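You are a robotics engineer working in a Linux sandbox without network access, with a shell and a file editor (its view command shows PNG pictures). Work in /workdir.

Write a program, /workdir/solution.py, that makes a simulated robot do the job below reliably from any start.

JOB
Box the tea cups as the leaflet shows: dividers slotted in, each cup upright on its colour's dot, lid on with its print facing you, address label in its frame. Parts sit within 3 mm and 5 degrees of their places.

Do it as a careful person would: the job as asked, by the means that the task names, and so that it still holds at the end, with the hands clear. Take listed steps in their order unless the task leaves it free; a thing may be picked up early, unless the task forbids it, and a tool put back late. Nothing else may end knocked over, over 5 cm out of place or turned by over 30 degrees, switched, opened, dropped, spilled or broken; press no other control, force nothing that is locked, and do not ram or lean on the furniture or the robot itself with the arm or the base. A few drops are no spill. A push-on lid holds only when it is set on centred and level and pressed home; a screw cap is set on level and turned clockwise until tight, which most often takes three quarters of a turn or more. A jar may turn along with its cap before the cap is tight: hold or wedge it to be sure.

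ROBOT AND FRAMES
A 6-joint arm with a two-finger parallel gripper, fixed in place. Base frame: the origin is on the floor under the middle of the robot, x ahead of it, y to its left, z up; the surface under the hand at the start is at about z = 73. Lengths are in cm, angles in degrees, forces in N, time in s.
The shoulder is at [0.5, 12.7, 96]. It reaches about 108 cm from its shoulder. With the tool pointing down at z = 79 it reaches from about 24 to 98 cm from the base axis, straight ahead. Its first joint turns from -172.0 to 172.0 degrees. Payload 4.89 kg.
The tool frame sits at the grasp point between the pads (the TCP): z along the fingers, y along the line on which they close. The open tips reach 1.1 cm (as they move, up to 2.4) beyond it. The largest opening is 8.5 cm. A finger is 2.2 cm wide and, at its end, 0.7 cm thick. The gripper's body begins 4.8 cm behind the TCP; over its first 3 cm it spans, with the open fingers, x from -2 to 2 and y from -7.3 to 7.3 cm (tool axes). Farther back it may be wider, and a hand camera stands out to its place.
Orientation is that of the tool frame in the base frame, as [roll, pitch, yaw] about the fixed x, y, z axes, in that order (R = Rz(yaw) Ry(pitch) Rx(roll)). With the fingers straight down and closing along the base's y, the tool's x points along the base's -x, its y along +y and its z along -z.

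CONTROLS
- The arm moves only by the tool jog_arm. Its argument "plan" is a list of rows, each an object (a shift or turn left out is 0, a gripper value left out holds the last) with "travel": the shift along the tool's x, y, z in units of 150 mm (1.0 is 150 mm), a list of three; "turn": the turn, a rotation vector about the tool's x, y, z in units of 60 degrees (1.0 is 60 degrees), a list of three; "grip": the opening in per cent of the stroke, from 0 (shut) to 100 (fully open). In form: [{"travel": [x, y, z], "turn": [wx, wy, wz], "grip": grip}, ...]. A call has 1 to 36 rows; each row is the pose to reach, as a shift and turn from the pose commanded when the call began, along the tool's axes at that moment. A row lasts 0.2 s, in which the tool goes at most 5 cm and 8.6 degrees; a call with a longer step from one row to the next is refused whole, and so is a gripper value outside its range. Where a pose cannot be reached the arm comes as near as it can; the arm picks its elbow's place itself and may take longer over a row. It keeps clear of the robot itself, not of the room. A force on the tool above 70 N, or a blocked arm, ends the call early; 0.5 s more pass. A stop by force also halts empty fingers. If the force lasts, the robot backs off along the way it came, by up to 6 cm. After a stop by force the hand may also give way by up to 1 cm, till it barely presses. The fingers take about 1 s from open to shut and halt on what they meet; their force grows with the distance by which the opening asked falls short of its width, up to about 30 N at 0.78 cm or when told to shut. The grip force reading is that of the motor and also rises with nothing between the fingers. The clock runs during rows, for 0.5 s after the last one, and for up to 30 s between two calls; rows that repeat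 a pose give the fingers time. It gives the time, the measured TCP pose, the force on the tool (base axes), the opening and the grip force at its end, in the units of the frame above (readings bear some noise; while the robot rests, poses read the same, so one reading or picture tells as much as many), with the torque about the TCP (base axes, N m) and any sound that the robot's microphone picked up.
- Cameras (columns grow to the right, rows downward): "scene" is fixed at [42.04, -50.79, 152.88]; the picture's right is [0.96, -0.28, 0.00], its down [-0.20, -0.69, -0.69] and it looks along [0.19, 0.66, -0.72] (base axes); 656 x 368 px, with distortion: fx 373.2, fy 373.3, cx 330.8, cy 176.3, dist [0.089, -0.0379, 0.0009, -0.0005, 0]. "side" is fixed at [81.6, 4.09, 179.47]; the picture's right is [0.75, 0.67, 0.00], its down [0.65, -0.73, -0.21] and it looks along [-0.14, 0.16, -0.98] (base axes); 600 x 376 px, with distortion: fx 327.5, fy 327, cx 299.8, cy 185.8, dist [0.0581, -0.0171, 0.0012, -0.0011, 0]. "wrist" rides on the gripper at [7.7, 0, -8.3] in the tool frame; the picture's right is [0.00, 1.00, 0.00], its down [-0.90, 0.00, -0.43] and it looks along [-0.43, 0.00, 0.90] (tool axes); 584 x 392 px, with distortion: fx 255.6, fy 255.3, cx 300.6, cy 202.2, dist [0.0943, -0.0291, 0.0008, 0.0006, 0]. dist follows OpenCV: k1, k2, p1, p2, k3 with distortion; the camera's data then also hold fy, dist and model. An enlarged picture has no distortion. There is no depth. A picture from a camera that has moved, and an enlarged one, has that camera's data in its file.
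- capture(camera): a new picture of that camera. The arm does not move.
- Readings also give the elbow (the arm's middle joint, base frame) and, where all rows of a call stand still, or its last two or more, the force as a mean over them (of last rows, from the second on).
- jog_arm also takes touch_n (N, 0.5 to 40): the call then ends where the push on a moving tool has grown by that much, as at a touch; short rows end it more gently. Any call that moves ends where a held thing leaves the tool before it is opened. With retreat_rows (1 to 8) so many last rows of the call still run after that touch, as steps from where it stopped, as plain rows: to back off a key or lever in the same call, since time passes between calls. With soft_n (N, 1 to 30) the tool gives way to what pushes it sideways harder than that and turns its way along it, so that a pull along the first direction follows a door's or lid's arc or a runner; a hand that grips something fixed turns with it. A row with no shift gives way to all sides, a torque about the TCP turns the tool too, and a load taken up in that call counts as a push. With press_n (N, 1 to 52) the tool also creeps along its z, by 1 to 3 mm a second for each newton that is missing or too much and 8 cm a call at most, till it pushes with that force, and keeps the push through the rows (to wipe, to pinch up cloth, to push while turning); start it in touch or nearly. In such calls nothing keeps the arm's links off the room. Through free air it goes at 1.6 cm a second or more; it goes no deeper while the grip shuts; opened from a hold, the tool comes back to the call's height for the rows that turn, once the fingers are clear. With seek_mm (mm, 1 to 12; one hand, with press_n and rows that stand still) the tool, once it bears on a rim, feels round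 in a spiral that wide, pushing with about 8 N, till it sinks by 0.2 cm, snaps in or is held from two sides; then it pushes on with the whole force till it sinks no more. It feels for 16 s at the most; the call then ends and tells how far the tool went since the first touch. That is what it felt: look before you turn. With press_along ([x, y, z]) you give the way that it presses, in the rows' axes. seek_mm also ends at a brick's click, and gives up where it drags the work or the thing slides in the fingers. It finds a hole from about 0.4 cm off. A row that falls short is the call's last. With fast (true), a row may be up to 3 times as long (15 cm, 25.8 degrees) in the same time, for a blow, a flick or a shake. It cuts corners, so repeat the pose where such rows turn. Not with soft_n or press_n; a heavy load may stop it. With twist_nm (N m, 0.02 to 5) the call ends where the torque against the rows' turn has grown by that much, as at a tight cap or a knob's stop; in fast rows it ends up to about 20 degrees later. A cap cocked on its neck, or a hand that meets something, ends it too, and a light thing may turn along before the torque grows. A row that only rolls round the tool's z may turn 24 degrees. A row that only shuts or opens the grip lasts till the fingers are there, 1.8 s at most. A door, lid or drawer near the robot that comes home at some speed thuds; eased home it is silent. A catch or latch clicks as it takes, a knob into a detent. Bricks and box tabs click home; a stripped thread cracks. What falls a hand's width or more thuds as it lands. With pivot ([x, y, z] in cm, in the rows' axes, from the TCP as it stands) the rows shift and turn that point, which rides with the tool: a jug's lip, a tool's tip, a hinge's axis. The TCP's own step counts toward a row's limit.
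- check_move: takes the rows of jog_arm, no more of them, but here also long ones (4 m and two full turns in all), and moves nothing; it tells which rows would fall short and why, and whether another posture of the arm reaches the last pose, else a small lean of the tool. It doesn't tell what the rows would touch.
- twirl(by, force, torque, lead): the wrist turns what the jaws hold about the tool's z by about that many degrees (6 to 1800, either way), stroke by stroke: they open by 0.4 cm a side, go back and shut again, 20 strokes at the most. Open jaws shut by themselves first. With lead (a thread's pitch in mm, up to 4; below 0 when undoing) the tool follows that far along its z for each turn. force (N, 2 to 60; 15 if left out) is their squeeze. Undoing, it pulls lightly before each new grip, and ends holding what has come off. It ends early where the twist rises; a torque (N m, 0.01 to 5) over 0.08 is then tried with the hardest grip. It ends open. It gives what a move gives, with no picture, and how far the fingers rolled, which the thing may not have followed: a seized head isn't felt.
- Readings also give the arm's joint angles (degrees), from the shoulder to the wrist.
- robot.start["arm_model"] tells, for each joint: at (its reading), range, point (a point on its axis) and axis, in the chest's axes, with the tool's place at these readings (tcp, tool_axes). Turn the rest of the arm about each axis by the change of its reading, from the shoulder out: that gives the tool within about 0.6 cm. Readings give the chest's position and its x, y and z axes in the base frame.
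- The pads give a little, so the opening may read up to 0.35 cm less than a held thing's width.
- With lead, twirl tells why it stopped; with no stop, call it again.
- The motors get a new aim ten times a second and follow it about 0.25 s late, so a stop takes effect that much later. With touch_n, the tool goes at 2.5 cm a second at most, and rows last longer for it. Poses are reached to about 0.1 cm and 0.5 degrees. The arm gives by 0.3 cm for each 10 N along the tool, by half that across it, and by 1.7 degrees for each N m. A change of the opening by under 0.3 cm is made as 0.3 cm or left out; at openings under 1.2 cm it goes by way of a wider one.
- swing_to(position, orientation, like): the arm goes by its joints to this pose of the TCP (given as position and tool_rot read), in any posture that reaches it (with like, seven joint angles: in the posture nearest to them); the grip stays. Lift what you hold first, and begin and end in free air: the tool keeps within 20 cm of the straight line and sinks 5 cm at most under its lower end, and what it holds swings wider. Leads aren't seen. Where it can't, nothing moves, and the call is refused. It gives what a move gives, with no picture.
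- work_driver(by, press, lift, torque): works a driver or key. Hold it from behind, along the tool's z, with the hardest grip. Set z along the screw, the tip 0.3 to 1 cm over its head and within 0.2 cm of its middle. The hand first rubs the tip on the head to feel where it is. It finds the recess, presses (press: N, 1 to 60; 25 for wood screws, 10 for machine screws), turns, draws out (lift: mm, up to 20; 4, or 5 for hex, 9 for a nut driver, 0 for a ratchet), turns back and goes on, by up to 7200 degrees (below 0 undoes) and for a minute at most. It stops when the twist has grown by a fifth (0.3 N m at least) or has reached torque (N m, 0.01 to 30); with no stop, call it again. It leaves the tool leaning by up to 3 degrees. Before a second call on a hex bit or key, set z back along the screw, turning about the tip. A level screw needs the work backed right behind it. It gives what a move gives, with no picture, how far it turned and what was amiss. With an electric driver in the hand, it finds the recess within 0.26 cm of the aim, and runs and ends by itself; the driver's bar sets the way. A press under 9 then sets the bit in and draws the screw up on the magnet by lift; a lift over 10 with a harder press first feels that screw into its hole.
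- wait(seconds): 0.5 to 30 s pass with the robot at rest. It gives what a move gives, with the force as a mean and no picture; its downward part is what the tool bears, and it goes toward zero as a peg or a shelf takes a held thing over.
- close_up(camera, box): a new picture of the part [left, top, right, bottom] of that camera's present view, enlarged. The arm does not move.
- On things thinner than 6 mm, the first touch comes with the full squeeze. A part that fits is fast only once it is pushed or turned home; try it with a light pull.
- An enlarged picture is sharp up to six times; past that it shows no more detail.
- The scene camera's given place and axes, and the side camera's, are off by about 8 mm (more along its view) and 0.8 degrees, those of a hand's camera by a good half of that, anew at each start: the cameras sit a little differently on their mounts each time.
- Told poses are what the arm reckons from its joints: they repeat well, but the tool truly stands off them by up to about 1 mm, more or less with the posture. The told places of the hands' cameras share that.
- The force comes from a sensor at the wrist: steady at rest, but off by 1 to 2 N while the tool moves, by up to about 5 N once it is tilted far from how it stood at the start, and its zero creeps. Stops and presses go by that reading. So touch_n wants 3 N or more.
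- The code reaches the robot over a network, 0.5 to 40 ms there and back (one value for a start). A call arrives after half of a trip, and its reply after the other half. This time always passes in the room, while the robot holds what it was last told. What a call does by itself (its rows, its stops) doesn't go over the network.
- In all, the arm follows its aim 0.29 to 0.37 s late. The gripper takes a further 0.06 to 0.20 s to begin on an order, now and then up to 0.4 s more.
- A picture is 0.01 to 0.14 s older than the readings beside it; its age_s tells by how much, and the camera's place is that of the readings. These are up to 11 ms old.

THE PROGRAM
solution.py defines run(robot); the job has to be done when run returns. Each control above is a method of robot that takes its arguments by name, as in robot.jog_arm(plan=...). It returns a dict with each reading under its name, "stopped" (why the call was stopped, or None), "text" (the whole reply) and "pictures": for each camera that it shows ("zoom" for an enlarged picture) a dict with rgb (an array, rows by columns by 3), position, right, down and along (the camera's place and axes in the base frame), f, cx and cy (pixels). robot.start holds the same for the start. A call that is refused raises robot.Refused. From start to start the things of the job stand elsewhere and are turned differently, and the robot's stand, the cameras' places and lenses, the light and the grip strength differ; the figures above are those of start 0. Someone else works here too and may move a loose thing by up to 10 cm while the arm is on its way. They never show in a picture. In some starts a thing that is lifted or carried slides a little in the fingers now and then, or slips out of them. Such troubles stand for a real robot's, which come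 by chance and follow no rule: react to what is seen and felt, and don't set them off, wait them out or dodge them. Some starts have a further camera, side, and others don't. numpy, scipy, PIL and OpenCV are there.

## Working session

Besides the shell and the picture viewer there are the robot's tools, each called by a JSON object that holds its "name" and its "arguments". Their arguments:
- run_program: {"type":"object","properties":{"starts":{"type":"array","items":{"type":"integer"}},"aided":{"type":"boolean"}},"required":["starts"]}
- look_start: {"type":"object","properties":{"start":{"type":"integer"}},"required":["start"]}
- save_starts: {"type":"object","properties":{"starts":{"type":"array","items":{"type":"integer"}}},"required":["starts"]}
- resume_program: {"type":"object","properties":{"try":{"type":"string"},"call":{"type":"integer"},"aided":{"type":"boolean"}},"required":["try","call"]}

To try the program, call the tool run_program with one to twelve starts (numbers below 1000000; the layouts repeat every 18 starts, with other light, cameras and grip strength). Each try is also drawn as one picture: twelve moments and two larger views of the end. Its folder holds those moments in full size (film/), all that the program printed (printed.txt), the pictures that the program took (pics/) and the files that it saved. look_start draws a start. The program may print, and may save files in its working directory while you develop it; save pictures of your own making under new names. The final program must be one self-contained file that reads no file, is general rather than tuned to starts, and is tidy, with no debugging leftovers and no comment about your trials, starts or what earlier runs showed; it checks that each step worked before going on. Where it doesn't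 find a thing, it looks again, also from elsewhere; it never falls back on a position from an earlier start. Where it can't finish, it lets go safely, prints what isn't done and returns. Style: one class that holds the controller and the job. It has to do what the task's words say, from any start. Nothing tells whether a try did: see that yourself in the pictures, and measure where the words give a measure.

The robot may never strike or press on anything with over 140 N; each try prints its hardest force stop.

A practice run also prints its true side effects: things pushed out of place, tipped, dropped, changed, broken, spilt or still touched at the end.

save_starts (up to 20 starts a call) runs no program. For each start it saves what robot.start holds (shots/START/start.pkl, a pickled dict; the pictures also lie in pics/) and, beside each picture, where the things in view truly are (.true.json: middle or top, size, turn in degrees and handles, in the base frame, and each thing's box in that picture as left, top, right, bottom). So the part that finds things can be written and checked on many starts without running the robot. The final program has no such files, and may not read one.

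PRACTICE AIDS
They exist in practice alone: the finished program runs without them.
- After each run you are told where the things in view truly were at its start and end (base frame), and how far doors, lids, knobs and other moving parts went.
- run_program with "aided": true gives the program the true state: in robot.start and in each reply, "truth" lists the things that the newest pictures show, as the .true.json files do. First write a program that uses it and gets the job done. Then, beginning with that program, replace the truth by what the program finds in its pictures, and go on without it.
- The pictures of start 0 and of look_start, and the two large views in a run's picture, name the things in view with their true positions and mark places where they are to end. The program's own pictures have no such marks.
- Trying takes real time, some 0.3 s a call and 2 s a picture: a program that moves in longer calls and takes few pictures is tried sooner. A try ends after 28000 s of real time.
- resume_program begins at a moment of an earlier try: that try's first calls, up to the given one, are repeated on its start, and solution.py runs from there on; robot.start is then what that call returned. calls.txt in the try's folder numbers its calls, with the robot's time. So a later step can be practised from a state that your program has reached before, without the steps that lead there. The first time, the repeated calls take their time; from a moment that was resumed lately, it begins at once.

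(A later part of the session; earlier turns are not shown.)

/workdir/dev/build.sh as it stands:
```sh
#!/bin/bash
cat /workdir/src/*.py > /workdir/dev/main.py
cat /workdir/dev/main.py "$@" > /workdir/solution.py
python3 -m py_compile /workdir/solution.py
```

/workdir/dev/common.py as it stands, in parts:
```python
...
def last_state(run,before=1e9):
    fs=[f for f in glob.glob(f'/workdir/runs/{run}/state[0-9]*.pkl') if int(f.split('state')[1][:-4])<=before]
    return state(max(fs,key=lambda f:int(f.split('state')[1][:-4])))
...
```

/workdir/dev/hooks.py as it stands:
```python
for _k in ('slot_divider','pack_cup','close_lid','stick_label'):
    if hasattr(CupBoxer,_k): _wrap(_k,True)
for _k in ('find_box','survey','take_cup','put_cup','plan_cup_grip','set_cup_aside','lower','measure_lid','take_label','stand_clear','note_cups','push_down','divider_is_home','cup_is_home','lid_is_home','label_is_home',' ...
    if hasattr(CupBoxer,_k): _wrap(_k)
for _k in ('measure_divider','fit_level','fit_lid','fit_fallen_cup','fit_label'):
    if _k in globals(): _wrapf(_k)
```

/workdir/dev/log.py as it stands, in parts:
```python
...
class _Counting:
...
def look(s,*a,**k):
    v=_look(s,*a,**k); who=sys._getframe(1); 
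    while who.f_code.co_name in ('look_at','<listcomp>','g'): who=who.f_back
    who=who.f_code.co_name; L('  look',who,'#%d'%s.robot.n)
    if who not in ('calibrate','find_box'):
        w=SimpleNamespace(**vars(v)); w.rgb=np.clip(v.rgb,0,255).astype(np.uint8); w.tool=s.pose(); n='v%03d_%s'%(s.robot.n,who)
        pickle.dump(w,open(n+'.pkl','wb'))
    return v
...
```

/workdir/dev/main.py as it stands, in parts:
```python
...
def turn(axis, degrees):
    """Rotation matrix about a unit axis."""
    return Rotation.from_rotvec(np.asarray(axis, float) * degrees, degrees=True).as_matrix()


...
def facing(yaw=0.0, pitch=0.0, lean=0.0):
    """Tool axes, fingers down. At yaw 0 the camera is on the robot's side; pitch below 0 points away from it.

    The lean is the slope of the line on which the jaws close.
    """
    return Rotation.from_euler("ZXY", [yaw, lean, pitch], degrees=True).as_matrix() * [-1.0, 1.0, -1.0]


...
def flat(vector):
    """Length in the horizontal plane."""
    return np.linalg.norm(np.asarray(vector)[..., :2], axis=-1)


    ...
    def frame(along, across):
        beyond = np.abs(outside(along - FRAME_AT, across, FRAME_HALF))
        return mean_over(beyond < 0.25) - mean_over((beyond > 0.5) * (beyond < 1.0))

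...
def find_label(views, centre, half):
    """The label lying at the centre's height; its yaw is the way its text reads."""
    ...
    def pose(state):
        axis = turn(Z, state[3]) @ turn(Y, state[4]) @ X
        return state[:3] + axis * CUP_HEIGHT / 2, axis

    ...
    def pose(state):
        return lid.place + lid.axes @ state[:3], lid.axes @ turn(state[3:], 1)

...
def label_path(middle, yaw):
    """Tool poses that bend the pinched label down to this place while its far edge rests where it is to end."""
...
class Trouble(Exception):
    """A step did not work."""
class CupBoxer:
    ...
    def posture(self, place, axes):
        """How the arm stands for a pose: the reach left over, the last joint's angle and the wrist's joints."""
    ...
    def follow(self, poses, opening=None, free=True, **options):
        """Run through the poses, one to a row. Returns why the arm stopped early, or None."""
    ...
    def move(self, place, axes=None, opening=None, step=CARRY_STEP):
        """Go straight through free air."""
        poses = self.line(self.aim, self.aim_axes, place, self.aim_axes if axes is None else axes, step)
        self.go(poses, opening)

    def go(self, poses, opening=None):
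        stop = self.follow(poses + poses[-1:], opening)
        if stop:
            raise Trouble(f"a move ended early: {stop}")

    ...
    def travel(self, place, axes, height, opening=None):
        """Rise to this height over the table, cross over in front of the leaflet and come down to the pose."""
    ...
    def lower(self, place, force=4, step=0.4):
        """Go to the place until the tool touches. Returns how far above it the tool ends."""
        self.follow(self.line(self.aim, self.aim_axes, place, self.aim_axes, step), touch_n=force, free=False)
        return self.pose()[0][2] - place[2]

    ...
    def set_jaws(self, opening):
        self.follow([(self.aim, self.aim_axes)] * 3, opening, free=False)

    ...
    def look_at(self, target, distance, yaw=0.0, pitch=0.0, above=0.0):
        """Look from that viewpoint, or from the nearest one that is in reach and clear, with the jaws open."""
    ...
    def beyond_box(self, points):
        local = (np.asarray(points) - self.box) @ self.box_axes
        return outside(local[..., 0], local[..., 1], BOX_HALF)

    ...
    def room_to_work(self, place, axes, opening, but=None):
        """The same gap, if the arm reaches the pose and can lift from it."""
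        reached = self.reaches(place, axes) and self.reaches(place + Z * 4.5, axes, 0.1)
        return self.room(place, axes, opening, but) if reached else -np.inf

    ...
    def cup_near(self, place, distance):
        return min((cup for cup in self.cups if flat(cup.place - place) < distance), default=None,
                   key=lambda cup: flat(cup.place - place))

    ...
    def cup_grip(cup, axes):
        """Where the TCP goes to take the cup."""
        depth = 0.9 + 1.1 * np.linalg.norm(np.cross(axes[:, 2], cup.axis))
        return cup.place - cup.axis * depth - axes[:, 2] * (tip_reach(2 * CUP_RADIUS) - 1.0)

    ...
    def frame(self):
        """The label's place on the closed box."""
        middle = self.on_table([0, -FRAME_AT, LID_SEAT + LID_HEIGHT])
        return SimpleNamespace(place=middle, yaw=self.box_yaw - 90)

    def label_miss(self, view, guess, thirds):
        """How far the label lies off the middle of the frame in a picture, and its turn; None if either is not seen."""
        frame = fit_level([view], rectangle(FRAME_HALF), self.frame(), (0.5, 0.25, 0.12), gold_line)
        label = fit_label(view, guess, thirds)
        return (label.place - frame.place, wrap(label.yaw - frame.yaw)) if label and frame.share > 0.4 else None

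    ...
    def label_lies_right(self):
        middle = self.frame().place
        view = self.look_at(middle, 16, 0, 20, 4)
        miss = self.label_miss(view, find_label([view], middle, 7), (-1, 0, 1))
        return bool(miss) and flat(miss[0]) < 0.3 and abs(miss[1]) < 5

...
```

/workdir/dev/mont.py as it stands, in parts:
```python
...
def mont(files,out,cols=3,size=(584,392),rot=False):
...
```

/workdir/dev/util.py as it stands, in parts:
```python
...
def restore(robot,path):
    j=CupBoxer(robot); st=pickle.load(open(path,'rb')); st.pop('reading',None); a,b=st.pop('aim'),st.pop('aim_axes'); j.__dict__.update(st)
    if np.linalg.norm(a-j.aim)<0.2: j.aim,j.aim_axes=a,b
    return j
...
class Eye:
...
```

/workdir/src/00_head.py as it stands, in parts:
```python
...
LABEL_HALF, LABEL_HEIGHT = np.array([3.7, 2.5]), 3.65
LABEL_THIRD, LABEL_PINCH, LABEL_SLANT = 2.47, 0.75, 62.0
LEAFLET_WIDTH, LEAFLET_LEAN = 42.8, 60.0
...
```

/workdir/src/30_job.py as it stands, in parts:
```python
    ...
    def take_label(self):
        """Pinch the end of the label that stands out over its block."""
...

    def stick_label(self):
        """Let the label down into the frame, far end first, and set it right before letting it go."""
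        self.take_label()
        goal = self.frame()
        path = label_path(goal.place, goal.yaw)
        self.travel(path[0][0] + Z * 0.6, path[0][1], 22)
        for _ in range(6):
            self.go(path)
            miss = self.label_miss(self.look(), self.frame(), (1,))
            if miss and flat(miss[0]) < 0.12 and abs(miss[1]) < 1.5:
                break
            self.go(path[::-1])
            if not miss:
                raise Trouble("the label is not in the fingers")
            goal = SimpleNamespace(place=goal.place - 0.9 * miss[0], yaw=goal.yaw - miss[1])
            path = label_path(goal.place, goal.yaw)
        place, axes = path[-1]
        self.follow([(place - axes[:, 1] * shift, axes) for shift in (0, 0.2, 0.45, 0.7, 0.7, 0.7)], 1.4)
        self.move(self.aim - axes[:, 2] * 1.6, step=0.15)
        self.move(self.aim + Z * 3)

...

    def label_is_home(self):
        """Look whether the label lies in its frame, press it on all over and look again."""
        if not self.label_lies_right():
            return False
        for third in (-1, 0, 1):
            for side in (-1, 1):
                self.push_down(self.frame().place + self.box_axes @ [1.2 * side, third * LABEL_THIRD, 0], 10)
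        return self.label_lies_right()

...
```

View /workdir/v/m.png

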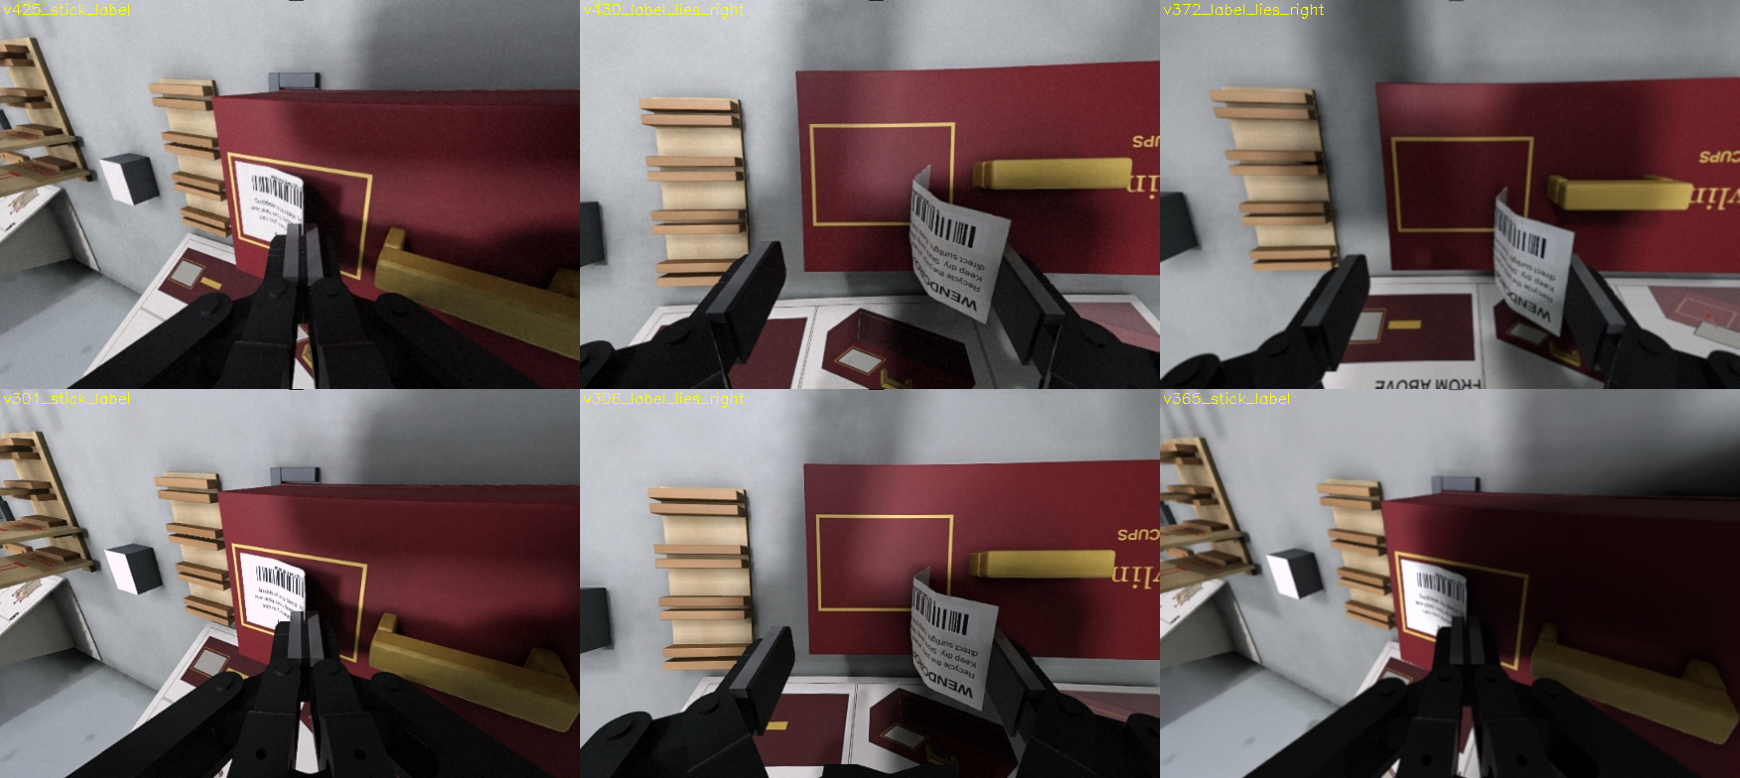

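```bash
cd /workdir && cat > dev/l1.py <<'EOF'
def run(robot):
    j=restore(_Counting(robot,425),'/workdir/runs/022_start0/state413.pkl')
    j.aim,j.aim_axes=j.pose()
    e=Eye(j); P=j.frame().place
    e('a',P+Z*0.5,5,6)
    axes=j.aim_axes; along=turn(Z,j.frame().yaw)@X
    j.lower(j.aim-Z*1.4-along*0.1,force=3,step=0.1); e('b',P+Z*0.5,5,6)
    print(j.label_miss(j.look(),j.frame(),(1,)))
    place=j.aim
    j.follow([(place - axes[:, 1] * shift, axes) for shift in (0, 0.2, 0.45, 0.7, 0.7, 0.7)], 1.4); e('c',P+Z*0.5,5,6)
    j.move(j.aim - axes[:, 2] * 1.6, step=0.15); e('d',P+Z*0.5,5,6)
    j.move(j.aim + Z * 3); e('e',P+Z*0.5,5,6)
    print(j.label_lies_right())
EOF
dev/build.sh dev/log.py dev/util.py dev/l1.py; sed -n 420,428p runs/022_start0/calls.txt | cut -c1-150
```

```text
420 789.2 s jog_arm
421 792.8 s jog_arm
422 792.8 s capture
423 796.5 s jog_arm
424 800.1 s jog_arm
425 800.2 s capture
426 802.4 s jog_arm
427 805.4 s jog_arm
428 806.9 s jog_arm
```

{"name": "resume_program", "arguments": {"try": "022_start0", "call": 425}}

```text
start 0: the program ran to its end; ended at 813 s after 19 calls; force stops 0; side effects: none; picture: runs/023_start0/film.png
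truly, at the start (base frame, cm): long divider middle [55.0, 18.0, 75.5], turned -90.0 degrees; short divider middle [67.5, -12.0, 75.5], turned -90.0 degrees; short divider middle [72.0, -12.0, 75.5], turned -90.0 degrees; short divider middle [76.5, -12.0, 75.5], turned -90.0 degrees; short divider middle [81.0, -12.0, 75.5], turned -90.0 degrees; blue tea cup middle [61.6, 8.8, 76.1], turned 17.0 degrees; green tea cup middle [62.6, 32.5, 76.1], turned -168.0 degrees; yellow tea cup middle [60.2, 24.6, 76.1], turned 45.0 degrees; red tea cup middle [54.4, 36.4, 76.1], turned -79.0 degrees; white tea cup middle [67.7, 50.1, 76.1], turned 64.0 degrees; yellow tea cup middle [71.0, 30.6, 76.1], turned 104.0 degrees; red tea cup middle [48.1, 27.6, 76.1], turned -131.0 degrees; white tea cup middle [88.9, 45.8, 76.1], turned -142.0 degrees; blue tea cup middle [59.2, 45.9, 76.1], turned 154.0 degrees; green tea cup middle [80.8, 34.0, 76.1], turned -167.0 degrees; gift box lid middle [55.2, -13.0, 77.8], turned -84.0 degrees
truly, at the end (base frame, cm): long divider middle [72.5, 12.1, 76.2], turned -90.0 degrees; short divider middle [72.6, 4.7, 76.2], turned 0.0 degrees; short divider middle [72.6, 19.4, 76.2], turned 0.0 degrees; short divider middle [72.5, 9.6, 76.2], turned 0.0 degrees; short divider middle [72.6, 14.6, 76.2], turned 0.0 degrees; blue tea cup middle [74.9, 7.2, 77.3], turned -4.0 degrees; green tea cup middle [75.0, 2.4, 77.3], turned -168.0 degrees; yellow tea cup middle [74.9, 21.9, 77.3], turned 45.0 degrees; red tea cup middle [70.1, 7.2, 77.3], turned -80.0 degrees; white tea cup middle [74.8, 12.2, 77.3], turned 63.0 degrees; yellow tea cup middle [70.0, 12.1, 77.3], turned 119.0 degrees; red tea cup middle [74.9, 17.1, 77.3], turned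 -123.0 degrees; white tea cup middle [70.1, 2.3, 77.3], turned -142.0 degrees; blue tea cup middle [70.0, 21.9, 77.3], turned 155.0 degrees; green tea cup middle [70.0, 17.1, 77.3], turned -167.0 degrees; gift box lid middle [72.5, 12.2, 79.0], turned -90.0 degrees
a t 800.2 [72.76, 6.54, 85.06] [-152.0, 0.0, -179.9] F [-0.4, -1.0, -1.7] M [-0.05, 0.03, -0.01] o 0.03 22.5 None 
b t 803.3 [72.73, 6.58, 84.26] [-152.0, 0.0, -179.9] F [-0.4, 0.1, -1.8] M [-0.2, -0.04, 0.01] o 0.03 22.5 stopped in row 12: the force on the tool changed by as much as was asked; the commanded pose now lies on the row's line, as far along as the tool got 
(array([-0.01632261, -0.09101758,  0.        ]), np.float64(-0.06811238596679914))
c t 805.5 [72.77, 5.96, 84.58] [-152.0, 0.1, -180.0] F [-0.04, 0.26, -2.52] M [-0.28, 0.07, -0.06] o 1.41 0.0 None 
d t 808.6 [72.71, 6.74, 86.0] [-152.0, 0.1, -179.9] F [-0.3, -0.3, -2.6] M [-0.17, -0.01, 0.0] o 1.41 0.0 None 
e t 810.1 [72.74, 6.72, 89.01] [-152.0, 0.0, -179.9] F [0.8, -0.2, -3.0] M [-0.21, 0.14, -0.08] o 1.41 0.0 None 
True
```

```bash
cd /workdir && cat dev/mont.py; cd runs/023_start0 && python3 - <<'EOF'
import sys,cv2
sys.path.insert(0,'/workdir/dev')
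from mont import mont
ims=[cv2.imread(n+k+'.png') for k in 'ws' for n in 'abcde']
mont(ims,'/workdir/v/m.png',5,(380,255))
EOF
cat log.txt | cut -c1-220
```

```text
import sys,cv2,numpy as np
def mont(files,out,cols=3,size=(584,392),rot=False):
    ims=[]
    for f in files:
        im=cv2.imread(f) if isinstance(f,str) else f
        if im is None: im=np.zeros((size[1],size[0],3),np.uint8)
        if rot: im=im[::-1,::-1]
        s=min(size[0]/im.shape[1],size[1]/im.shape[0]); im=cv2.resize(im,None,fx=s,fy=s,interpolation=cv2.INTER_AREA if s<1 else cv2.INTER_CUBIC)
        c=np.zeros((size[1],size[0],3),np.uint8); c[:im.shape[0],:im.shape[1]]=im[:size[1],:size[0]]
        if isinstance(f,str): cv2.putText(c,'/'.join(f.split('/')[-2:])[:-4],(3,14),0,0.5,(0,255,255),1)
        ims.append(c)
    while len(ims)%cols: ims.append(np.zeros_like(ims[0]))
    cv2.imwrite(out,np.vstack([np.hstack(ims[i:i+cols]) for i in range(0,len(ims),cols)]))
if __name__=='__main__':
    a=sys.argv[1:]; rot='-r' in a; a=[x for x in a if x!='-r']
    cols=3; size=(584,392)
    if a[0].startswith('-c'): cols=int(a[0][2:]); a=a[1:]
    if a[0].startswith('-s'): w=int(a[0][2:]); size=(w,int(w*392/584)); a=a[1:]
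    mont(a[1:],a[0],cols,size,rot)
  look __init__ #427
> lower [72.76, 6.64, 83.66] #429
    #430 t 803.3 15 {'touch_n': 3} [72.73, 6.58, 84.26] [-152.0, 0.0, -179.9] F [-0.4, 0.1, -1.8] M [-0.2, -0.04, 0.01] o 0.03 22.5 stopped in row 12: the force on the tool changed by as much as was asked; the commanded 
< lower 0.60
  look run #433
> label_miss view {place=[72.52, 3.71, 81.05] yaw=-89.96} [1] #433
  = fit_level {place=[72.57, 3.81, 81.05] yaw=-89.89 share=1.00}
  = fit_level {place=[72.55, 3.72, 81.05] yaw=-89.95 share=1.00}
  = fit_label {place=[72.55, 3.72, 81.05] yaw=-89.95 share=1.00}
< label_miss [[-0.02, -0.09, 0.0] -0.07]
    #434 t 805.5 6  [72.77, 5.96, 84.58] [-152.0, 0.1, -180.0] F [-0.04, 0.26, -2.52] M [-0.28, 0.07, -0.06] o 1.41 0.0 
    #437 t 808.6 12  [72.71, 6.74, 86.0] [-152.0, 0.1, -179.9] F [-0.3, -0.3, -2.6] M [-0.17, -0.01, 0.0] o 1.41 0.0 
    #440 t 810.1 4  [72.74, 6.72, 89.01] [-152.0, 0.0, -179.9] F [0.8, -0.2, -3.0] M [-0.21, 0.14, -0.08] o 1.41 0.0 
    #443 t 812.6 9  [76.52, 3.75, 86.6] [-179.9, -20.0, 179.7] F [-1.3, 0.6, -0.4] M [-0.05, -0.2, -0.01] o 8.51 0.0 
  look label_lies_right #444
> label_miss view {place=[72.52, 3.71, 81.05] yaw=272.00 score=1.15} [-1 0 1] #444
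  = fit_level {place=[72.57, 3.88, 81.05] yaw=-89.87 share=0.73}
  = fit_level {place=[72.58, 3.73, 81.05] yaw=270.07 share=1.00}
  = fit_label {place=[72.58, 3.73, 81.05] yaw=270.07 share=1.00}
< label_miss [[0.01, -0.15, 0.0] -0.06]
```

View /workdir/v/m.png

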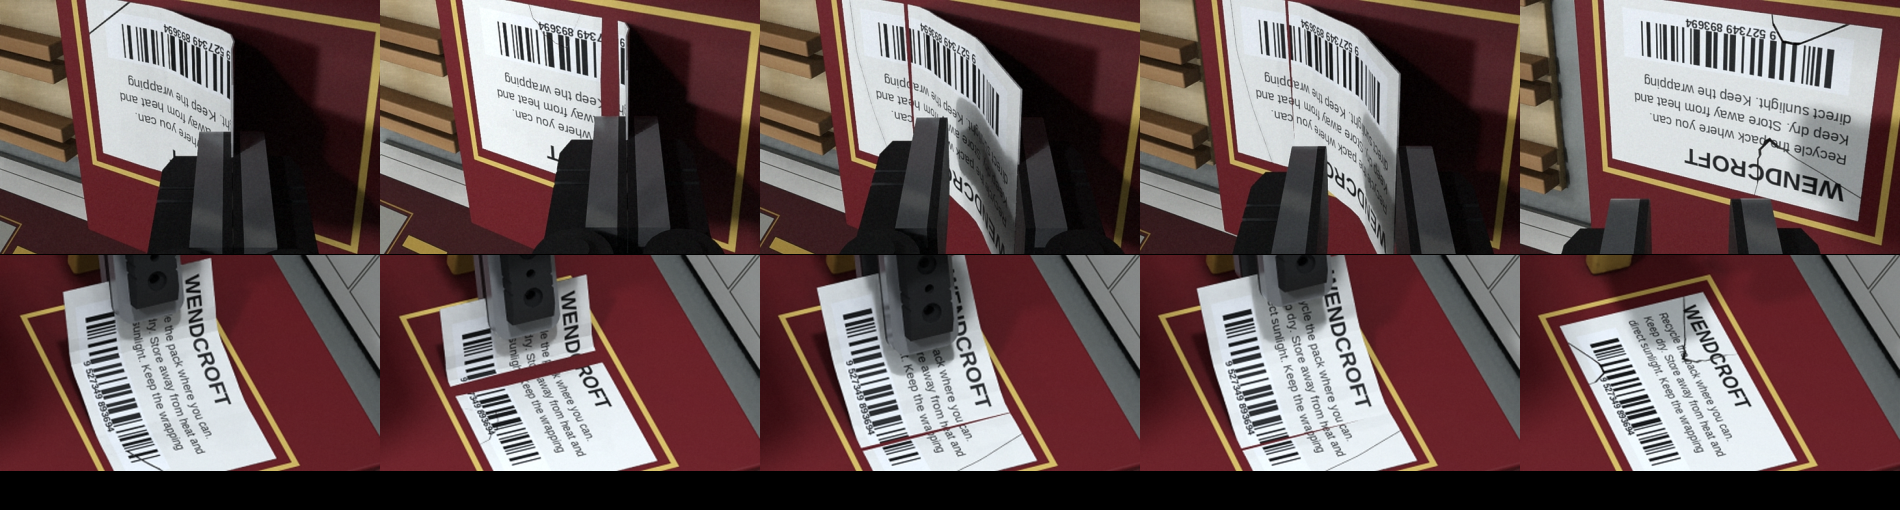

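```bash
cd /workdir && python3 - <<'EOF'
import re
p='src/30_job.py'; s=open(p).read()
a=s.index('    def stick_label(self):'); b=s.index('    def label_is_home(self):')
s=s[:a]+'''    def lay_label(self, force):
        """Let the label down into the frame, far end first; set it right, press its fold on and peel the finger off."""
        goal = self.frame()
        path = label_path(goal.place, goal.yaw)
        self.travel(path[0][0] + Z * 0.6, path[0][1], 22)
        for _ in range(8):
            self.go(path)
            miss = self.label_miss(self.look(), self.frame(), (1,))
            if miss and flat(miss[0]) < 0.12 and abs(miss[1]) < 1.5:
                break
            self.go(path[::-1])
            if not miss:
                raise Trouble("the label is not in the fingers")
            goal = SimpleNamespace(place=goal.place - 0.9 * miss[0], yaw=goal.yaw - miss[1])
            path = label_path(goal.place, goal.yaw)
        else:
            self.go(path)
        self.lower(self.aim + turn(Z, goal.yaw) @ [-0.2, 0, -1.3], force, 0.1)
        place, axes = self.aim, self.aim_axes
        self.follow([(place - axes[:, 1] * shift, axes) for shift in (0, 0.2, 0.45, 0.7, 0.7, 0.7)], 1.4, free=False)
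        self.move(self.aim - axes[:, 2] * 2.2, step=0.15)
        self.move(self.aim + Z * 3)

    def stick_label(self):
        """Fetch the label and lay it in its frame, again and more firmly while it stays on the finger."""
        self.take_label()
        for force in (4, 7, 10):
            self.lay_label(force)
            if self.label_on_lid():
                return
            self.set_jaws(0)

    def label_on_lid(self):
        """How far off the middle of its frame the whole label lies, and its turn; None if it is not there."""
        middle = self.frame().place
        view = self.look_at(middle, 16, 0, 20, 4)
        return self.label_miss(view, find_label([view], middle, 7), (-1, 0, 1))

    def label_lies_right(self):
        miss = self.label_on_lid()
        return bool(miss) and flat(miss[0]) < 0.3 and abs(miss[1]) < 5

'''+s[b:]
open(p,'w').write(s)
p='src/00_head.py'; s=open(p).read()
s=s.replace('2.47, 0.75, 62.0','2.47, 1.05, 62.0'); open(p,'w').write(s)
EOF
grep -n -B32 -A6 'jaws missed' runs/022_start15/log.txt | cut -c1-230 | head -50; echo; grep -n -B22 -A2 'jaws missed' runs/022_start5/log.txt | cut -c1-230 | head -26
```

```text
680-> put_cup {place=[84.26, 42.55, 79.2] axis=[0.0, 0.0, 1.0] colour=red} [80.12, 12.15, 80.5] R[0.0, 0.0, -0.0] #322
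681-    #323 t 653.5 36  [80.87, 17.02, 88.56] [180.0, 0.0, 135.0] F [1.1, 0.9, -0.9] M [-0.14, 0.15, -0.02] o 4.16 26.4 
682-    #324 t 655.3 6  [80.13, 12.09, 88.62] [180.0, 0.0, 135.0] F [0.6, 1.1, -0.8] M [-0.16, 0.09, -0.02] o 4.16 26.1 
683-> lower [80.12, 12.15, 80.53] #324
684-    #325 t 659.5 17 {'touch_n': 4} [80.19, 12.11, 80.79] [180.0, 0.0, 135.0] F [0.7, 0.6, 0.1] M [-0.1, 0.1, 0.01] o 4.16 26.5 stopped in row 17: the force on the tool changed by as much as was asked; the commanded pose now li
685-< lower 0.26
686-    #326 t 661.0 3  [80.19, 12.11, 80.79] [179.9, 0.0, 135.0] F [0.92, 0.34, 0.09] M [-0.02, 0.11, 0.01] o 4.97 0.1 
687-    #327 t 662.4 4  [80.15, 12.09, 85.24] [180.0, 0.0, 135.0] F [0.5, 0.5, -0.8] M [-0.08, 0.08, -0.01] o 4.97 0.1 
688-> cup_is_home 6 #327
689-    #328 t 664.2 3  [80.15, 12.08, 85.23] [180.0, 0.0, 135.0] F [0.7, 0.55, -0.9] M [-0.05, 0.1, -0.01] o 8.51 0.1 
690-  look cup_is_home #329
691-> note_cups view [80.12, 12.15, 80.5] #329
692-< note_cups {place=[80.24, 12.18, 80.5] axis=[0.0, 0.0, 1.0] colour=red share=0.92 score=0.72}
693-< cup_is_home True
694-> pack_cup 7 #329
695-> take_cup {place=[101.84, 45.35, 79.2] axis=[0.0, 0.0, 1.0] colour=yellow share=1.00 score=0.87} #329
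696-> plan_cup_grip {place=[101.84, 45.35, 79.2] axis=[0.0, 0.0, 1.0] colour=yellow share=1.00 score=0.87} #329
697-< plan_cup_grip R[150.0, 36.0, 141.0]
698-    #330 t 670.3 16  [100.87, 45.29, 87.54] [149.4, 35.8, 140.8] F [1.1, -1.5, 1.4] M [0.12, 0.3, 0.2] o 6.05 0.1 
699-  look take_cup #331
700-> note_cups view [101.84, 45.35, 79.2] #331
701-< note_cups {place=[101.91, 45.27, 79.2] axis=[0.0, 0.0, 1.0] colour=yellow share=0.71 score=0.87}
702-    #332 t 671.6 3  [101.0, 45.22, 82.94] [149.4, 35.8, 140.8] F [0.4, -1.8, 1.7] M [0.14, 0.26, 0.22] o 6.05 0.0 
703-  look take_cup #333
704-> note_cups view [101.91, 45.27, 79.2] #333
705-< note_cups {place=[102.11, 45.18, 79.2] axis=[0.0, 0.0, 1.0] colour=yellow share=0.73 score=0.79}
706-    #334 t 672.9 3  [101.22, 45.16, 81.93] [149.4, 35.7, 140.8] F [0.7, -2.1, 1.1] M [0.17, 0.23, 0.26] o 6.05 0.0 
707-> lower [101.24, 45.09, 78.37] #334
708-    #335 t 675.1 8 {'touch_n': 5} [101.2, 45.14, 78.4] [149.4, 35.8, 140.8] F [0.5, -1.8, 1.2] M [0.15, 0.22, 0.24] o 6.05 0.1 
709-< lower 0.03
710-    #336 t 677.0 3  [101.25, 45.07, 78.96] [149.7, 36.2, 141.1] F [-0.06, -3.42, 5.4] M [-0.05, 0.2, 0.18] o 4.68 26.1 
711-    #337 t 679.5 3  [101.22, 45.04, 79.26] [149.7, 36.5, 141.2] F [0.49, -1.83, 1.9] M [0.14, 0.23, 0.18] o 6.12 0.1 
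712:!! take_cup the jaws missed a yellow cup
713:!! pack_cup the jaws missed a yellow cup
714-> stand_clear #337
715-    #338 t 682.5 12  [101.21, 45.12, 89.06] [149.5, 36.1, 141.1] F [0.6, -2.2, 0.4] M [0.19, 0.17, 0.24] o 6.12 0.0 
716-> cup_is_home 7 #338
717-    #339 t 686.1 15  [80.08, 17.07, 85.58] [-179.9, -0.1, -179.8] F [1.0, 0.5, 0.1] M [-0.08, 0.14, 0.01] o 6.12 0.0 
718-    #340 t 687.8 3  [80.15, 16.99, 85.59] [-179.9, -0.1, -179.8] F [1.06, 0.5, -0.14] M [-0.07, 0.13, 0.01] o 8.51 0.1 
719-  look cup_is_home #341

568-  look cup_is_home #267
569-> note_cups view [65.0, 31.96, 80.39] #267
570-< note_cups {place=[64.98, 32.08, 80.39] axis=[0.0, 0.0, 1.0] colour=green share=0.92 score=0.78}
571-< cup_is_home True
572-> pack_cup 9 #267
573-> take_cup {place=[90.88, 52.7, 79.09] axis=[0.0, 0.0, 1.0] colour=blue share=0.61 score=0.74} #267
574-> plan_cup_grip {place=[90.88, 52.7, 79.09] axis=[0.0, 0.0, 1.0] colour=blue share=0.61 score=0.74} #267
575-< plan_cup_grip R[153.0, 27.0, 112.0]
576-    #268 t 553.2 14  [90.08, 53.0, 87.51] [152.6, 27.3, 111.8] F [-1.2, 1.6, -1.2] M [-0.22, -0.2, -0.06] o 6.05 0.1 
577-  look take_cup #269
578-> note_cups view [90.88, 52.7, 79.09] #269
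579-< note_cups {place=[90.79, 52.51, 79.09] axis=[0.0, 0.0, 1.0] colour=blue share=0.98 score=0.86}
580-    #270 t 554.5 3  [90.05, 52.8, 82.97] [152.6, 27.3, 111.8] F [-0.2, 1.7, -1.5] M [-0.25, -0.11, -0.1] o 6.05 0.1 
581-  look take_cup #271
582-> note_cups view [90.79, 52.51, 79.09] #271
583-< note_cups {place=[90.82, 52.47, 79.09] axis=[0.0, 0.0, 1.0] colour=blue share=0.85 score=0.80}
584-    #272 t 555.6 2  [90.07, 52.82, 81.94] [152.6, 27.3, 111.8] F [-0.7, 2.2, -0.9] M [-0.29, -0.12, -0.13] o 6.05 0.0 
585-> lower [90.11, 52.73, 78.49] #272
586-    #273 t 557.7 7 {'touch_n': 5} [90.08, 52.73, 78.45] [152.6, 27.3, 111.8] F [-0.6, 2.0, -1.2] M [-0.26, -0.13, -0.1] o 6.05 0.1 
587-< lower -0.04
588-    #274 t 559.3 3  [90.02, 52.69, 79.1] [153.0, 27.4, 111.8] F [-2.43, 0.27, 5.09] M [-0.34, -0.04, -0.05] o 4.61 39.3 
589-    #275 t 562.0 3  [90.0, 52.74, 79.51] [153.0, 27.5, 111.8] F [-0.64, 1.7, -1.39] M [-0.25, -0.18, -0.09] o 6.11 0.0 
590:!! take_cup the jaws missed a blue cup
591:!! pack_cup the jaws missed a blue cup
592-> stand_clear #275
593-    #276 t 565.0 12  [90.09, 52.82, 88.9] [153.0, 27.5, 111.8] F [-0.6, 1.7, -1.0] M [-0.23, -0.12, -0.11] o 6.11 0.1 
```

```bash
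cd /workdir && for s in 11 12; do grep -n -B14 -A6 'fell short' runs/022_start$s/log.txt | cut -c1-260 | head -24; echo; done
```

```text
650-  look close_lid #309
651-  = fit_lid {place=[77.54, 17.08, 89.21] axes=R[-0.0, 0.0, -90.0] yaw=-90.44 share=1.00}
652-    #310 t 636.7 2  [77.58, 17.04, 92.17] [-179.8, -0.6, -89.8] F [-0.5, -0.3, -1.5] M [0.05, -0.06, 0.0] o 1.41 21.6 
653-> lower [77.58, 17.03, 89.29] #310
654-    #311 t 639.0 8 {'touch_n': 4} [77.6, 17.0, 89.31] [-179.8, -0.6, -89.8] F [-0.7, -0.2, -1.8] M [0.04, -0.1, 0.01] o 1.41 20.7 
655-< lower 0.02
656-> slide_in [77.58, 17.03, 84.19] R[-180.0, -1.0, -90.0] 2.80 #311
657-    #312 t 640.1 2  [77.59, 17.0, 89.31] [-179.8, -0.6, -89.8] F [-0.5, -0.4, -1.7] M [0.06, -0.08, 0.01] o 1.41 21.3 
658-> lower [77.58, 17.03, 84.04] #312
659-    #313 t 644.5 18 {'touch_n': 4} [77.67, 17.0, 84.35] [-179.8, -0.5, -89.8] F [-0.2, 0.4, 0.1] M [-0.15, -0.06, 0.01] o 1.41 20.4 stopped in row 18: the force on the tool changed by as much as was asked; the commanded pose now lies on the r
660-< lower 0.31
661-    #314 t 646.0 4 {'press_n': 15} [77.68, 17.0, 84.35] [-179.8, -0.5, -89.8] F [-3.44, -0.42, 10.88] M [0.1, 0.05, -0.01] o 1.41 20.6 
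662-    #315 t 649.1 3  [77.67, 17.0, 84.35] [-179.8, -0.5, -89.8] F [-0.67, -0.16, -0.12] M [0.03, -0.12, 0.0] o 4.43 0.1 
663-    #316 t 650.6 4  [77.59, 17.01, 88.1] [-179.8, -0.5, -89.8] F [-0.7, -0.4, -0.3] M [0.06, -0.1, -0.01] o 4.41 0.0 
664:!! close_lid a move ended early: the arm fell short
665-> stand_clear #316
666-    #317 t 651.6 2  [77.61, 17.0, 88.99] [-179.8, -0.5, -89.8] F [-0.6, -0.5, -0.7] M [0.08, -0.07, -0.01] o 4.43 0.0 
667-> lid_is_home #317
668-> measure_lid [77.56, 17.04, 81.06] #317
669-    #318 t 655.1 14  [80.94, 17.03, 97.27] [-179.7, -11.9, 180.0] F [-0.6, 0.6, -0.6] M [-0.05, -0.07, 0.01] o 8.53 0.0 
670-  look measure_lid #319

706-    #333 t 682.0 2  [87.55, 22.07, 92.23] [-179.8, -0.4, -89.6] F [-0.5, 0.0, -1.5] M [0.02, -0.07, -0.01] o 1.4 29.2 
707-> lower [87.54, 22.06, 89.36] #333
708-    #334 t 684.2 8 {'touch_n': 4} [87.58, 22.08, 89.38] [-179.8, -0.4, -89.6] F [-0.3, 0.1, -1.4] M [0.01, -0.04, 0.0] o 1.4 28.8 
709-< lower 0.02
710-> slide_in [87.54, 22.06, 84.26] R[-180.0, -1.0, -90.0] 2.80 #334
711-    #335 t 685.2 2  [87.52, 22.04, 89.36] [-179.8, -0.4, -90.1] F [-0.1, -0.1, -1.2] M [0.04, -0.01, -0.01] o 1.4 28.8 
712-    #336 t 686.3 2  [87.52, 22.04, 89.36] [-179.8, -0.4, -90.1] F [0.0, 0.0, -0.9] M [0.02, 0.01, -0.01] o 1.4 28.8 
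713-    #337 t 687.3 2  [87.59, 22.1, 89.36] [180.0, -1.1, -90.1] F [-0.2, -0.3, -1.2] M [0.06, -0.03, -0.02] o 1.4 29.0 
714-> lower [87.54, 22.06, 84.11] #337
715-    #338 t 691.8 18 {'touch_n': 4} [87.57, 22.05, 84.37] [-179.9, -0.7, -90.0] F [-0.5, -0.4, 0.4] M [0.21, -0.06, 0.03] o 1.4 28.3 stopped in row 18: the force on the tool changed by as much as was asked; the commanded pose now lies on the r
716-< lower 0.26
717-    #339 t 693.2 4 {'press_n': 15} [87.58, 22.05, 84.36] [-179.8, -0.7, -90.0] F [-2.74, -0.85, 10.53] M [0.22, 0.07, 0.05] o 1.4 28.7 
718-    #340 t 696.3 3  [87.58, 22.05, 84.36] [-179.8, -0.7, -90.0] F [-0.16, -0.16, 0.51] M [0.05, -0.04, 0.0] o 4.4 0.1 
719-    #341 t 697.7 4  [87.58, 22.05, 88.08] [-179.8, -0.7, -90.0] F [-0.4, -0.1, -0.2] M [0.03, -0.05, -0.02] o 4.4 0.1 
720:!! close_lid a move ended early: the arm fell short
721-> stand_clear #341
722-    #342 t 698.7 2  [87.51, 22.13, 88.93] [-179.8, -0.7, -90.0] F [-0.2, -0.1, 0.1] M [0.04, -0.03, -0.02] o 4.4 0.1 
723-> lid_is_home #342
724-> measure_lid [87.5, 22.04, 81.05] #342
725-    #343 t 702.2 14  [87.25, 21.51, 97.47] [-179.5, -7.0, 179.9] F [-0.6, -0.7, -0.1] M [0.13, -0.07, -0.03] o 8.53 0.1 
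726-  look measure_lid #344
```

```bash
cd /workdir && cat dev/common.py dev/data.py | head -90; ls dev; grep -n 'plan_cup_grip R' runs/022_start*/log.txt | grep -v 'R\[-\?180.0, -\?0.0' | cut -c1-120
```

```text
from main import *
import pickle,glob,re,json
from mont import mont
def load(f):
    v=pickle.load(open(f,'rb')); v.rgb=v.rgb.astype(np.float32); return v
def bgr(a): return np.ascontiguousarray(np.clip(a,0,255).astype(np.uint8)[...,::-1])
def state(f):
    j=CupBoxer.__new__(CupBoxer); j.__dict__.update(pickle.load(open(f,'rb'))); return j
def surveys(run):
    txt=open(f'/workdir/runs/{run}/log.txt').read(); out=[]
    for l in txt.split('\n'):
        if l.startswith('> survey'): out.append([])
        m=re.match(r'  look survey #(\d+)',l)
        if m: out[-1].append(int(m[1]))
    return out
def last_state(run,before=1e9):
    fs=[f for f in glob.glob(f'/workdir/runs/{run}/state[0-9]*.pkl') if int(f.split('state')[1][:-4])<=before]
    return state(max(fs,key=lambda f:int(f.split('state')[1][:-4])))
def views(run,ns,who='survey'): return [load(f'/workdir/runs/{run}/v{n:03d}_{who}.pkl') for n in ns]
from main import *
import pickle,json,glob
from mont import mont
def truth(i):
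    T={}
    for c in ['scene','side','wrist']:
        for t in json.load(open(f'/workdir/shots/{i%18}/pics/000_{c}.true.json'))['things']: T[(t['name'],tuple(t['centre']))]=t
    return list(T.values())
def sets():
    for f in sorted(glob.glob('/workdir/runs/*/data.pkl')):
        i=int(f.split('start')[1].split('/')[0]); st,V=pickle.load(open(f,'rb'))
        j=CupBoxer.__new__(CupBoxer); j.__dict__.update(st)
        for v in V.values(): v.rgb=v.rgb.astype(np.float32); v.opening=8.5
        g=np.median(np.concatenate([(v.rgb/(v.rgb.mean(-1,keepdims=True)+1))[::4,::4].reshape(-1,3) for v in V.values()]),0)
        for v in V.values(): v.rgb=(v.rgb/g).astype(np.float32)
        yield i,j,V,truth(i)
def bgr(a): return np.ascontiguousarray(np.clip(a,0,255).astype(np.uint8)[...,::-1])
ba.py
base.py
build.sh
cam.py
collect.py
common.py
data.py
e1.py
e2.py
e3.py
e4.py
e5.py
fix0.npy
full.py
hooks.py
l1.py
l2.py
log.py
m2.py
m3.py
m4.py
m5.py
m6.py
main.py
meas.py
mont.py
pk.py
src_old1
t1.py
t2.py
t3.py
t4.py
t5.py
t6.py
t7.py
t8.py
t9.py
util.py
runs/022_start0/log.txt:567:< plan_cup_grip R[-180.0, 10.0, -135.0]
runs/022_start11/log.txt:578:< plan_cup_grip R[180.0, 45.0, 155.0]
runs/022_start12/log.txt:453:< plan_cup_grip R[-180.0, 5.0, -135.0]
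runs/022_start12/log.txt:542:< plan_cup_grip R[180.0, 5.0, -145.0]
runs/022_start12/log.txt:630:< plan_cup_grip R[-180.0, 25.0, -140.0]
runs/022_start15/log.txt:552:< plan_cup_grip R[-180.0, 25.0, -145.0]
runs/022_start15/log.txt:640:< plan_cup_grip R[-180.0, 5.0, -135.0]
runs/022_start15/log.txt:697:< plan_cup_grip R[150.0, 36.0, 141.0]
runs/022_start5/log.txt:575:< plan_cup_grip R[153.0, 27.0, 112.0]
runs/022_start5/log.txt:636:< plan_cup_grip R[148.0, 40.0, 123.0]
```

```bash
cd /workdir && dev/build.sh && sed -n 634,662p runs/022_start5/log.txt | cut -c1-200; cat > dev/h1.py <<'EOF'
from common import *
import matplotlib
EOF
cat > dev/h1.py <<'EOF'
from common import *
for run,n,xy in (('022_start15',329,(101.8,45.3)),('022_start5',267,(90.8,52.5))):
    j=last_state(run,n); cup=j.cup_near(np.array([*xy,0]),3)
    print(run,'box',j.box.round(1),'leaflet',j.leaflet.place.round(1),j.leaflet.yaw,[ (c.colour,c.place[:2].round(1).tolist()) for c in j.cups if j.beyond_box(c.place)>0])
    for lean in (0,12,-12,24,-24):
        res=[]
        for yaw in range(-175,180,5):
            for pitch in range(-75,76,5):
                axes=facing(yaw,pitch,lean); g=j.cup_grip(cup,axes)
                r=j.room_to_work(g,axes,6.0,cup)
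                if r>-1.5: res.append((round(r,2),yaw,pitch,round(j.posture(g,axes).spare,1),round(j.posture(g,axes).roll)))
        print(lean,sorted(res,reverse=True)[:8])
EOF
cd dev && python3 h1.py
```

```text
> take_cup {place=[92.72, 53.78, 79.09] axis=[0.0, 0.0, 1.0] colour=blue share=0.54 score=0.69} #295
> plan_cup_grip {place=[92.72, 53.78, 79.09] axis=[0.0, 0.0, 1.0] colour=blue share=0.54 score=0.69} #295
< plan_cup_grip R[148.0, 40.0, 123.0]
    #296 t 608.0 24  [91.79, 53.94, 87.05] [147.9, 40.6, 122.9] F [-0.9, 2.2, -1.5] M [-0.27, -0.21, -0.16] o 6.02 0.1 
  look take_cup #297
> note_cups view [92.72, 53.78, 79.09] #297
< note_cups {place=[92.7, 53.69, 79.09] axis=[0.0, 0.0, 1.0] colour=blue share=0.92 score=0.78}
    #298 t 609.3 3  [91.78, 53.93, 82.54] [147.9, 40.6, 122.9] F [-0.8, 2.5, -2.0] M [-0.3, -0.25, -0.21] o 6.02 0.0 
  look take_cup #299
> note_cups view [92.7, 53.69, 79.09] #299
< note_cups {place=[92.92, 53.61, 79.09] axis=[0.0, 0.0, 1.0] colour=blue share=0.85 score=0.68}
    #300 t 610.6 3  [92.01, 53.74, 81.62] [147.9, 40.6, 122.9] F [-0.7, 2.7, -1.5] M [-0.31, -0.19, -0.22] o 6.02 0.1 
> lower [92.0, 53.82, 78.14] #300
    #301 t 612.7 7 {'touch_n': 5} [92.0, 53.8, 78.12] [147.9, 40.6, 122.9] F [-0.4, 2.6, -1.4] M [-0.29, -0.15, -0.23] o 6.02 0.1 
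< lower -0.02
    #302 t 614.9 3  [92.02, 53.79, 78.4] [147.7, 40.5, 122.6] F [-1.14, 1.82, 1.81] M [-0.3, -0.2, -0.21] o 4.06 41.6 
< take_cup {place=[92.51, 53.03, 78.94] axis=[-0.23, -0.33, 0.91] colour=blue}
> set_cup_aside {place=[92.51, 53.03, 78.94] axis=[-0.23, -0.33, 0.91] colour=blue} #302
> put_cup {place=[92.51, 53.03, 78.94] axis=[-0.23, -0.33, 0.91] colour=blue} [75.18, 54.58, 79.09] R[-20.0, 13.0, -2.0] #302
    #303 t 621.4 29  [74.46, 55.04, 87.25] [179.9, 44.9, 145.0] F [-1.3, 1.9, -1.4] M [-0.26, -0.18, -0.06] o 4.06 41.6 
> lower [74.47, 55.08, 77.92] #303
    #304 t 626.1 19 {'touch_n': 4} [74.54, 55.01, 78.23] [179.9, 45.0, 145.0] F [-0.7, 2.3, 0.3] M [-0.29, -0.15, -0.1] o 4.06 41.7 stopped in row 19: the force on the tool changed by as much as was a
< lower 0.31
    #305 t 627.8 3  [74.55, 55.01, 78.23] [179.9, 45.0, 145.0] F [-1.04, 2.26, -0.5] M [-0.28, -0.12, -0.08] o 5.82 0.2 
    #306 t 629.2 4  [74.44, 55.01, 82.71] [179.9, 45.0, 145.0] F [-1.2, 2.0, -1.4] M [-0.3, -0.21, -0.08] o 5.82 0.0 
> take_cup {place=[75.18, 54.58, 79.09] axis=[-0.0, -0.0, 1.0] colour=blue} #306
> plan_cup_grip {place=[75.18, 54.58, 79.09] axis=[-0.0, -0.0, 1.0] colour=blue} #306
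< plan_cup_grip R[180.0, 0.0, 135.0]
    #307 t 632.0 9  [75.14, 54.64, 88.37] [179.9, 0.1, 135.0] F [-0.6, 0.4, -0.1] M [-0.05, -0.1, 0.0] o 5.82 0.1 
022_start15 box [82.6 17.  74.3] leaflet [95.1 16.2 73.5] 0.0 [('yellow', [101.8, 45.3]), ('blue', [77.0, 46.0]), ('green', [72.0, 14.8])]
0 [(np.float64(0.17), 10, -45, np.float64(0.7), 7), (np.float64(-0.04), 15, -45, np.float64(1.0), 3), (np.float64(-0.5), 20, -40, np.float64(0.4), -2), (np.float64(-0.55), 20, -45, np.float64(1.3), -2), (np.float64(-0.73), 25, -40, np.float64(0.5), -6), (np.float64(-0.73), 5, -50, np.float64(0.7), 10), (np.float64(-0.81), 10, -50, np.float64(1.2), 6), (np.float64(-0.84), 25, -45, np.float64(1.4), -6)]
12 [(np.float64(0.38), -5, -45, np.float64(0.5), 26), (np.float64(-0.02), 0, -45, np.float64(1.0), 22), (np.float64(-0.17), -150, 40, np.float64(0.5), 163), (np.float64(-0.2), -155, 45, np.float64(1.1), 167), (np.float64(-0.23), 0, -40, np.float64(0.4), 22), (np.float64(-0.34), -145, 40, np.float64(0.7), 159), (np.float64(-0.38), -150, 45, np.float64(1.4), 163), (np.float64(-0.39), 5, -45, np.float64(1.3), 18)]
-12 [(np.float64(0.38), 175, 45, np.float64(0.5), -154), (np.float64(0.3), 20, -45, np.float64(0.7), -8), (np.float64(-0.17), 30, -40, np.float64(0.5), -17), (np.float64(-0.2), 25, -45, np.float64(1.1), -13), (np.float64(-0.34), 35, -40, np.float64(0.7), -21), (np.float64(-0.38), 30, -45, np.float64(1.4), -17), (np.float64(-0.39), -175, 45, np.float64(1.3), -162), (np.float64(-0.4), -175, 40, np.float64(0.7), -162)]
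24 [(np.float64(0.69), -20, -40, np.float64(0.3), 45), (np.float64(0.59), -145, 40, np.float64(0.7), 153), (np.float64(0.35), -15, -40, np.float64(0.8), 41), (np.float64(0.34), -135, 35, np.float64(0.5), 145), (np.float64(0.23), -140, 40, np.float64(1.1), 149), (np.float64(0.2), -15, -35, np.float64(0.5), 40), (np.float64(0.06), -10, -40, np.float64(1.2), 37), (np.float64(0.0), -130, 35, np.float64(0.7), 141)]
-24 [(np.float64(0.69), 160, 40, np.float64(0.3), -135), (np.float64(0.59), 35, -40, np.float64(0.7), -27), (np.float64(0.35), 165, 40, np.float64(0.8), -139), (np.float64(0.34), 45, -35, np.float64(0.5), -35), (np.float64(0.23), 40, -40, np.float64(1.1), -31), (np.float64(0.2), 165, 35, np.float64(0.5), -140), (np.float64(0.06), 170, 40, np.float64(1.2), -143), (np.float64(0.0), 50, -35, np.float64(0.7), -39)]
022_start5 box [67.5 27.1 74.2] leaflet [79.2 26.4 73.4] 0.0 [('blue', [90.9, 52.7])]
0 [(np.float64(-0.68), 160, 55, np.float64(1.1), -142), (np.float64(-0.68), -20, -55, np.float64(1.1), 38), (np.float64(-0.78), 160, 50, np.float64(1.2), -139), (np.float64(-0.78), -20, -50, np.float64(1.2), 41), (np.float64(-0.88), 160, 45, np.float64(1.1), -138), (np.float64(-0.88), -20, -45, np.float64(1.1), 42), (np.float64(-0.98), 160, 40, np.float64(0.7), -136), (np.float64(-0.98), -20, -40, np.float64(0.7), 44)]
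12 [(np.float64(-0.27), -35, -45, np.float64(0.4), 63), (np.float64(-0.35), -30, -55, np.float64(0.7), 54), (np.float64(-0.46), -35, -40, np.float64(0.7), 63), (np.float64(-0.52), -30, -50, np.float64(1.2), 56), (np.float64(-0.63), 170, 45, np.float64(0.8), -153), (np.float64(-0.67), 170, 50, np.float64(1.2), -156), (np.float64(-0.69), -30, -45, np.float64(1.5), 57), (np.float64(-0.73), -35, -35, np.float64(0.7), 63)]
-12 [(np.float64(-0.27), 145, 45, np.float64(0.4), -117), (np.float64(-0.35), 150, 55, np.float64(0.7), -126), (np.float64(-0.46), 145, 40, np.float64(0.7), -117), (np.float64(-0.52), 150, 50, np.float64(1.2), -124), (np.float64(-0.63), -10, -45, np.float64(0.8), 27), (np.float64(-0.67), -10, -50, np.float64(1.2), 24), (np.float64(-0.69), 150, 45, np.float64(1.5), -123), (np.float64(-0.73), 145, 35, np.float64(0.7), -117)]
24 [(np.float64(0.69), -55, -30, np.float64(0.5), 86), (np.float64(0.49), -45, -45, np.float64(0.6), 76), (np.float64(0.49), -50, -35, np.float64(0.9), 81), (np.float64(0.24), -45, -40, np.float64(1.3), 76), (np.float64(0.15), -55, -25, np.float64(1.1), 85), (np.float64(0.07), -50, -30, np.float64(1.5), 80), (np.float64(-0.02), -40, -45, np.float64(1.7), 70), (np.float64(-0.14), -45, -35, np.float64(1.9), 76)]
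-24 [(np.float64(0.49), 135, 45, np.float64(0.6), -104), (np.float64(0.24), 135, 40, np.float64(1.3), -104), (np.float64(-0.02), 140, 45, np.float64(1.7), -110), (np.float64(-0.15), 75, -5, np.float64(0.5), -51), (np.float64(-0.2), 130, 35, np.float64(0.9), -99), (np.float64(-0.2), 60, -10, np.float64(0.5), -37), (np.float64(-0.24), 65, -10, np.float64(1.0), -42), (np.float64(-0.38), 140, 40, np.float64(2.3), -110)]
```

{"name": "look_start", "arguments": {"start": 15}}

```text
t: 0.0
position: [30.54, 41.69, 104.59]
tool_rot: [180.0, 0.0, -179.9]
ft_force: [0.0, 0.0, 0.0]
moment: [0.0, 0.0, 0.0]
opening: 8.51
finger_force: 0.2
joint angles: [43.4, -2.1, 0.0, 106.4, 104.3, 90.0, 43.4]
elbow: [4.4, -0.51, 138.51]
chest position: [0.0, -0.02, 96.01]
chest axes: [[1.0, 0.0004, 0.0], [-0.0004, 1.0, 0.0], [0.0, 0.0, 1.0]]
pictures: runs/024_start15/pics/000_scene.png, runs/024_start15/pics/000_wrist.png, runs/024_start15/pics/000_side.png
```

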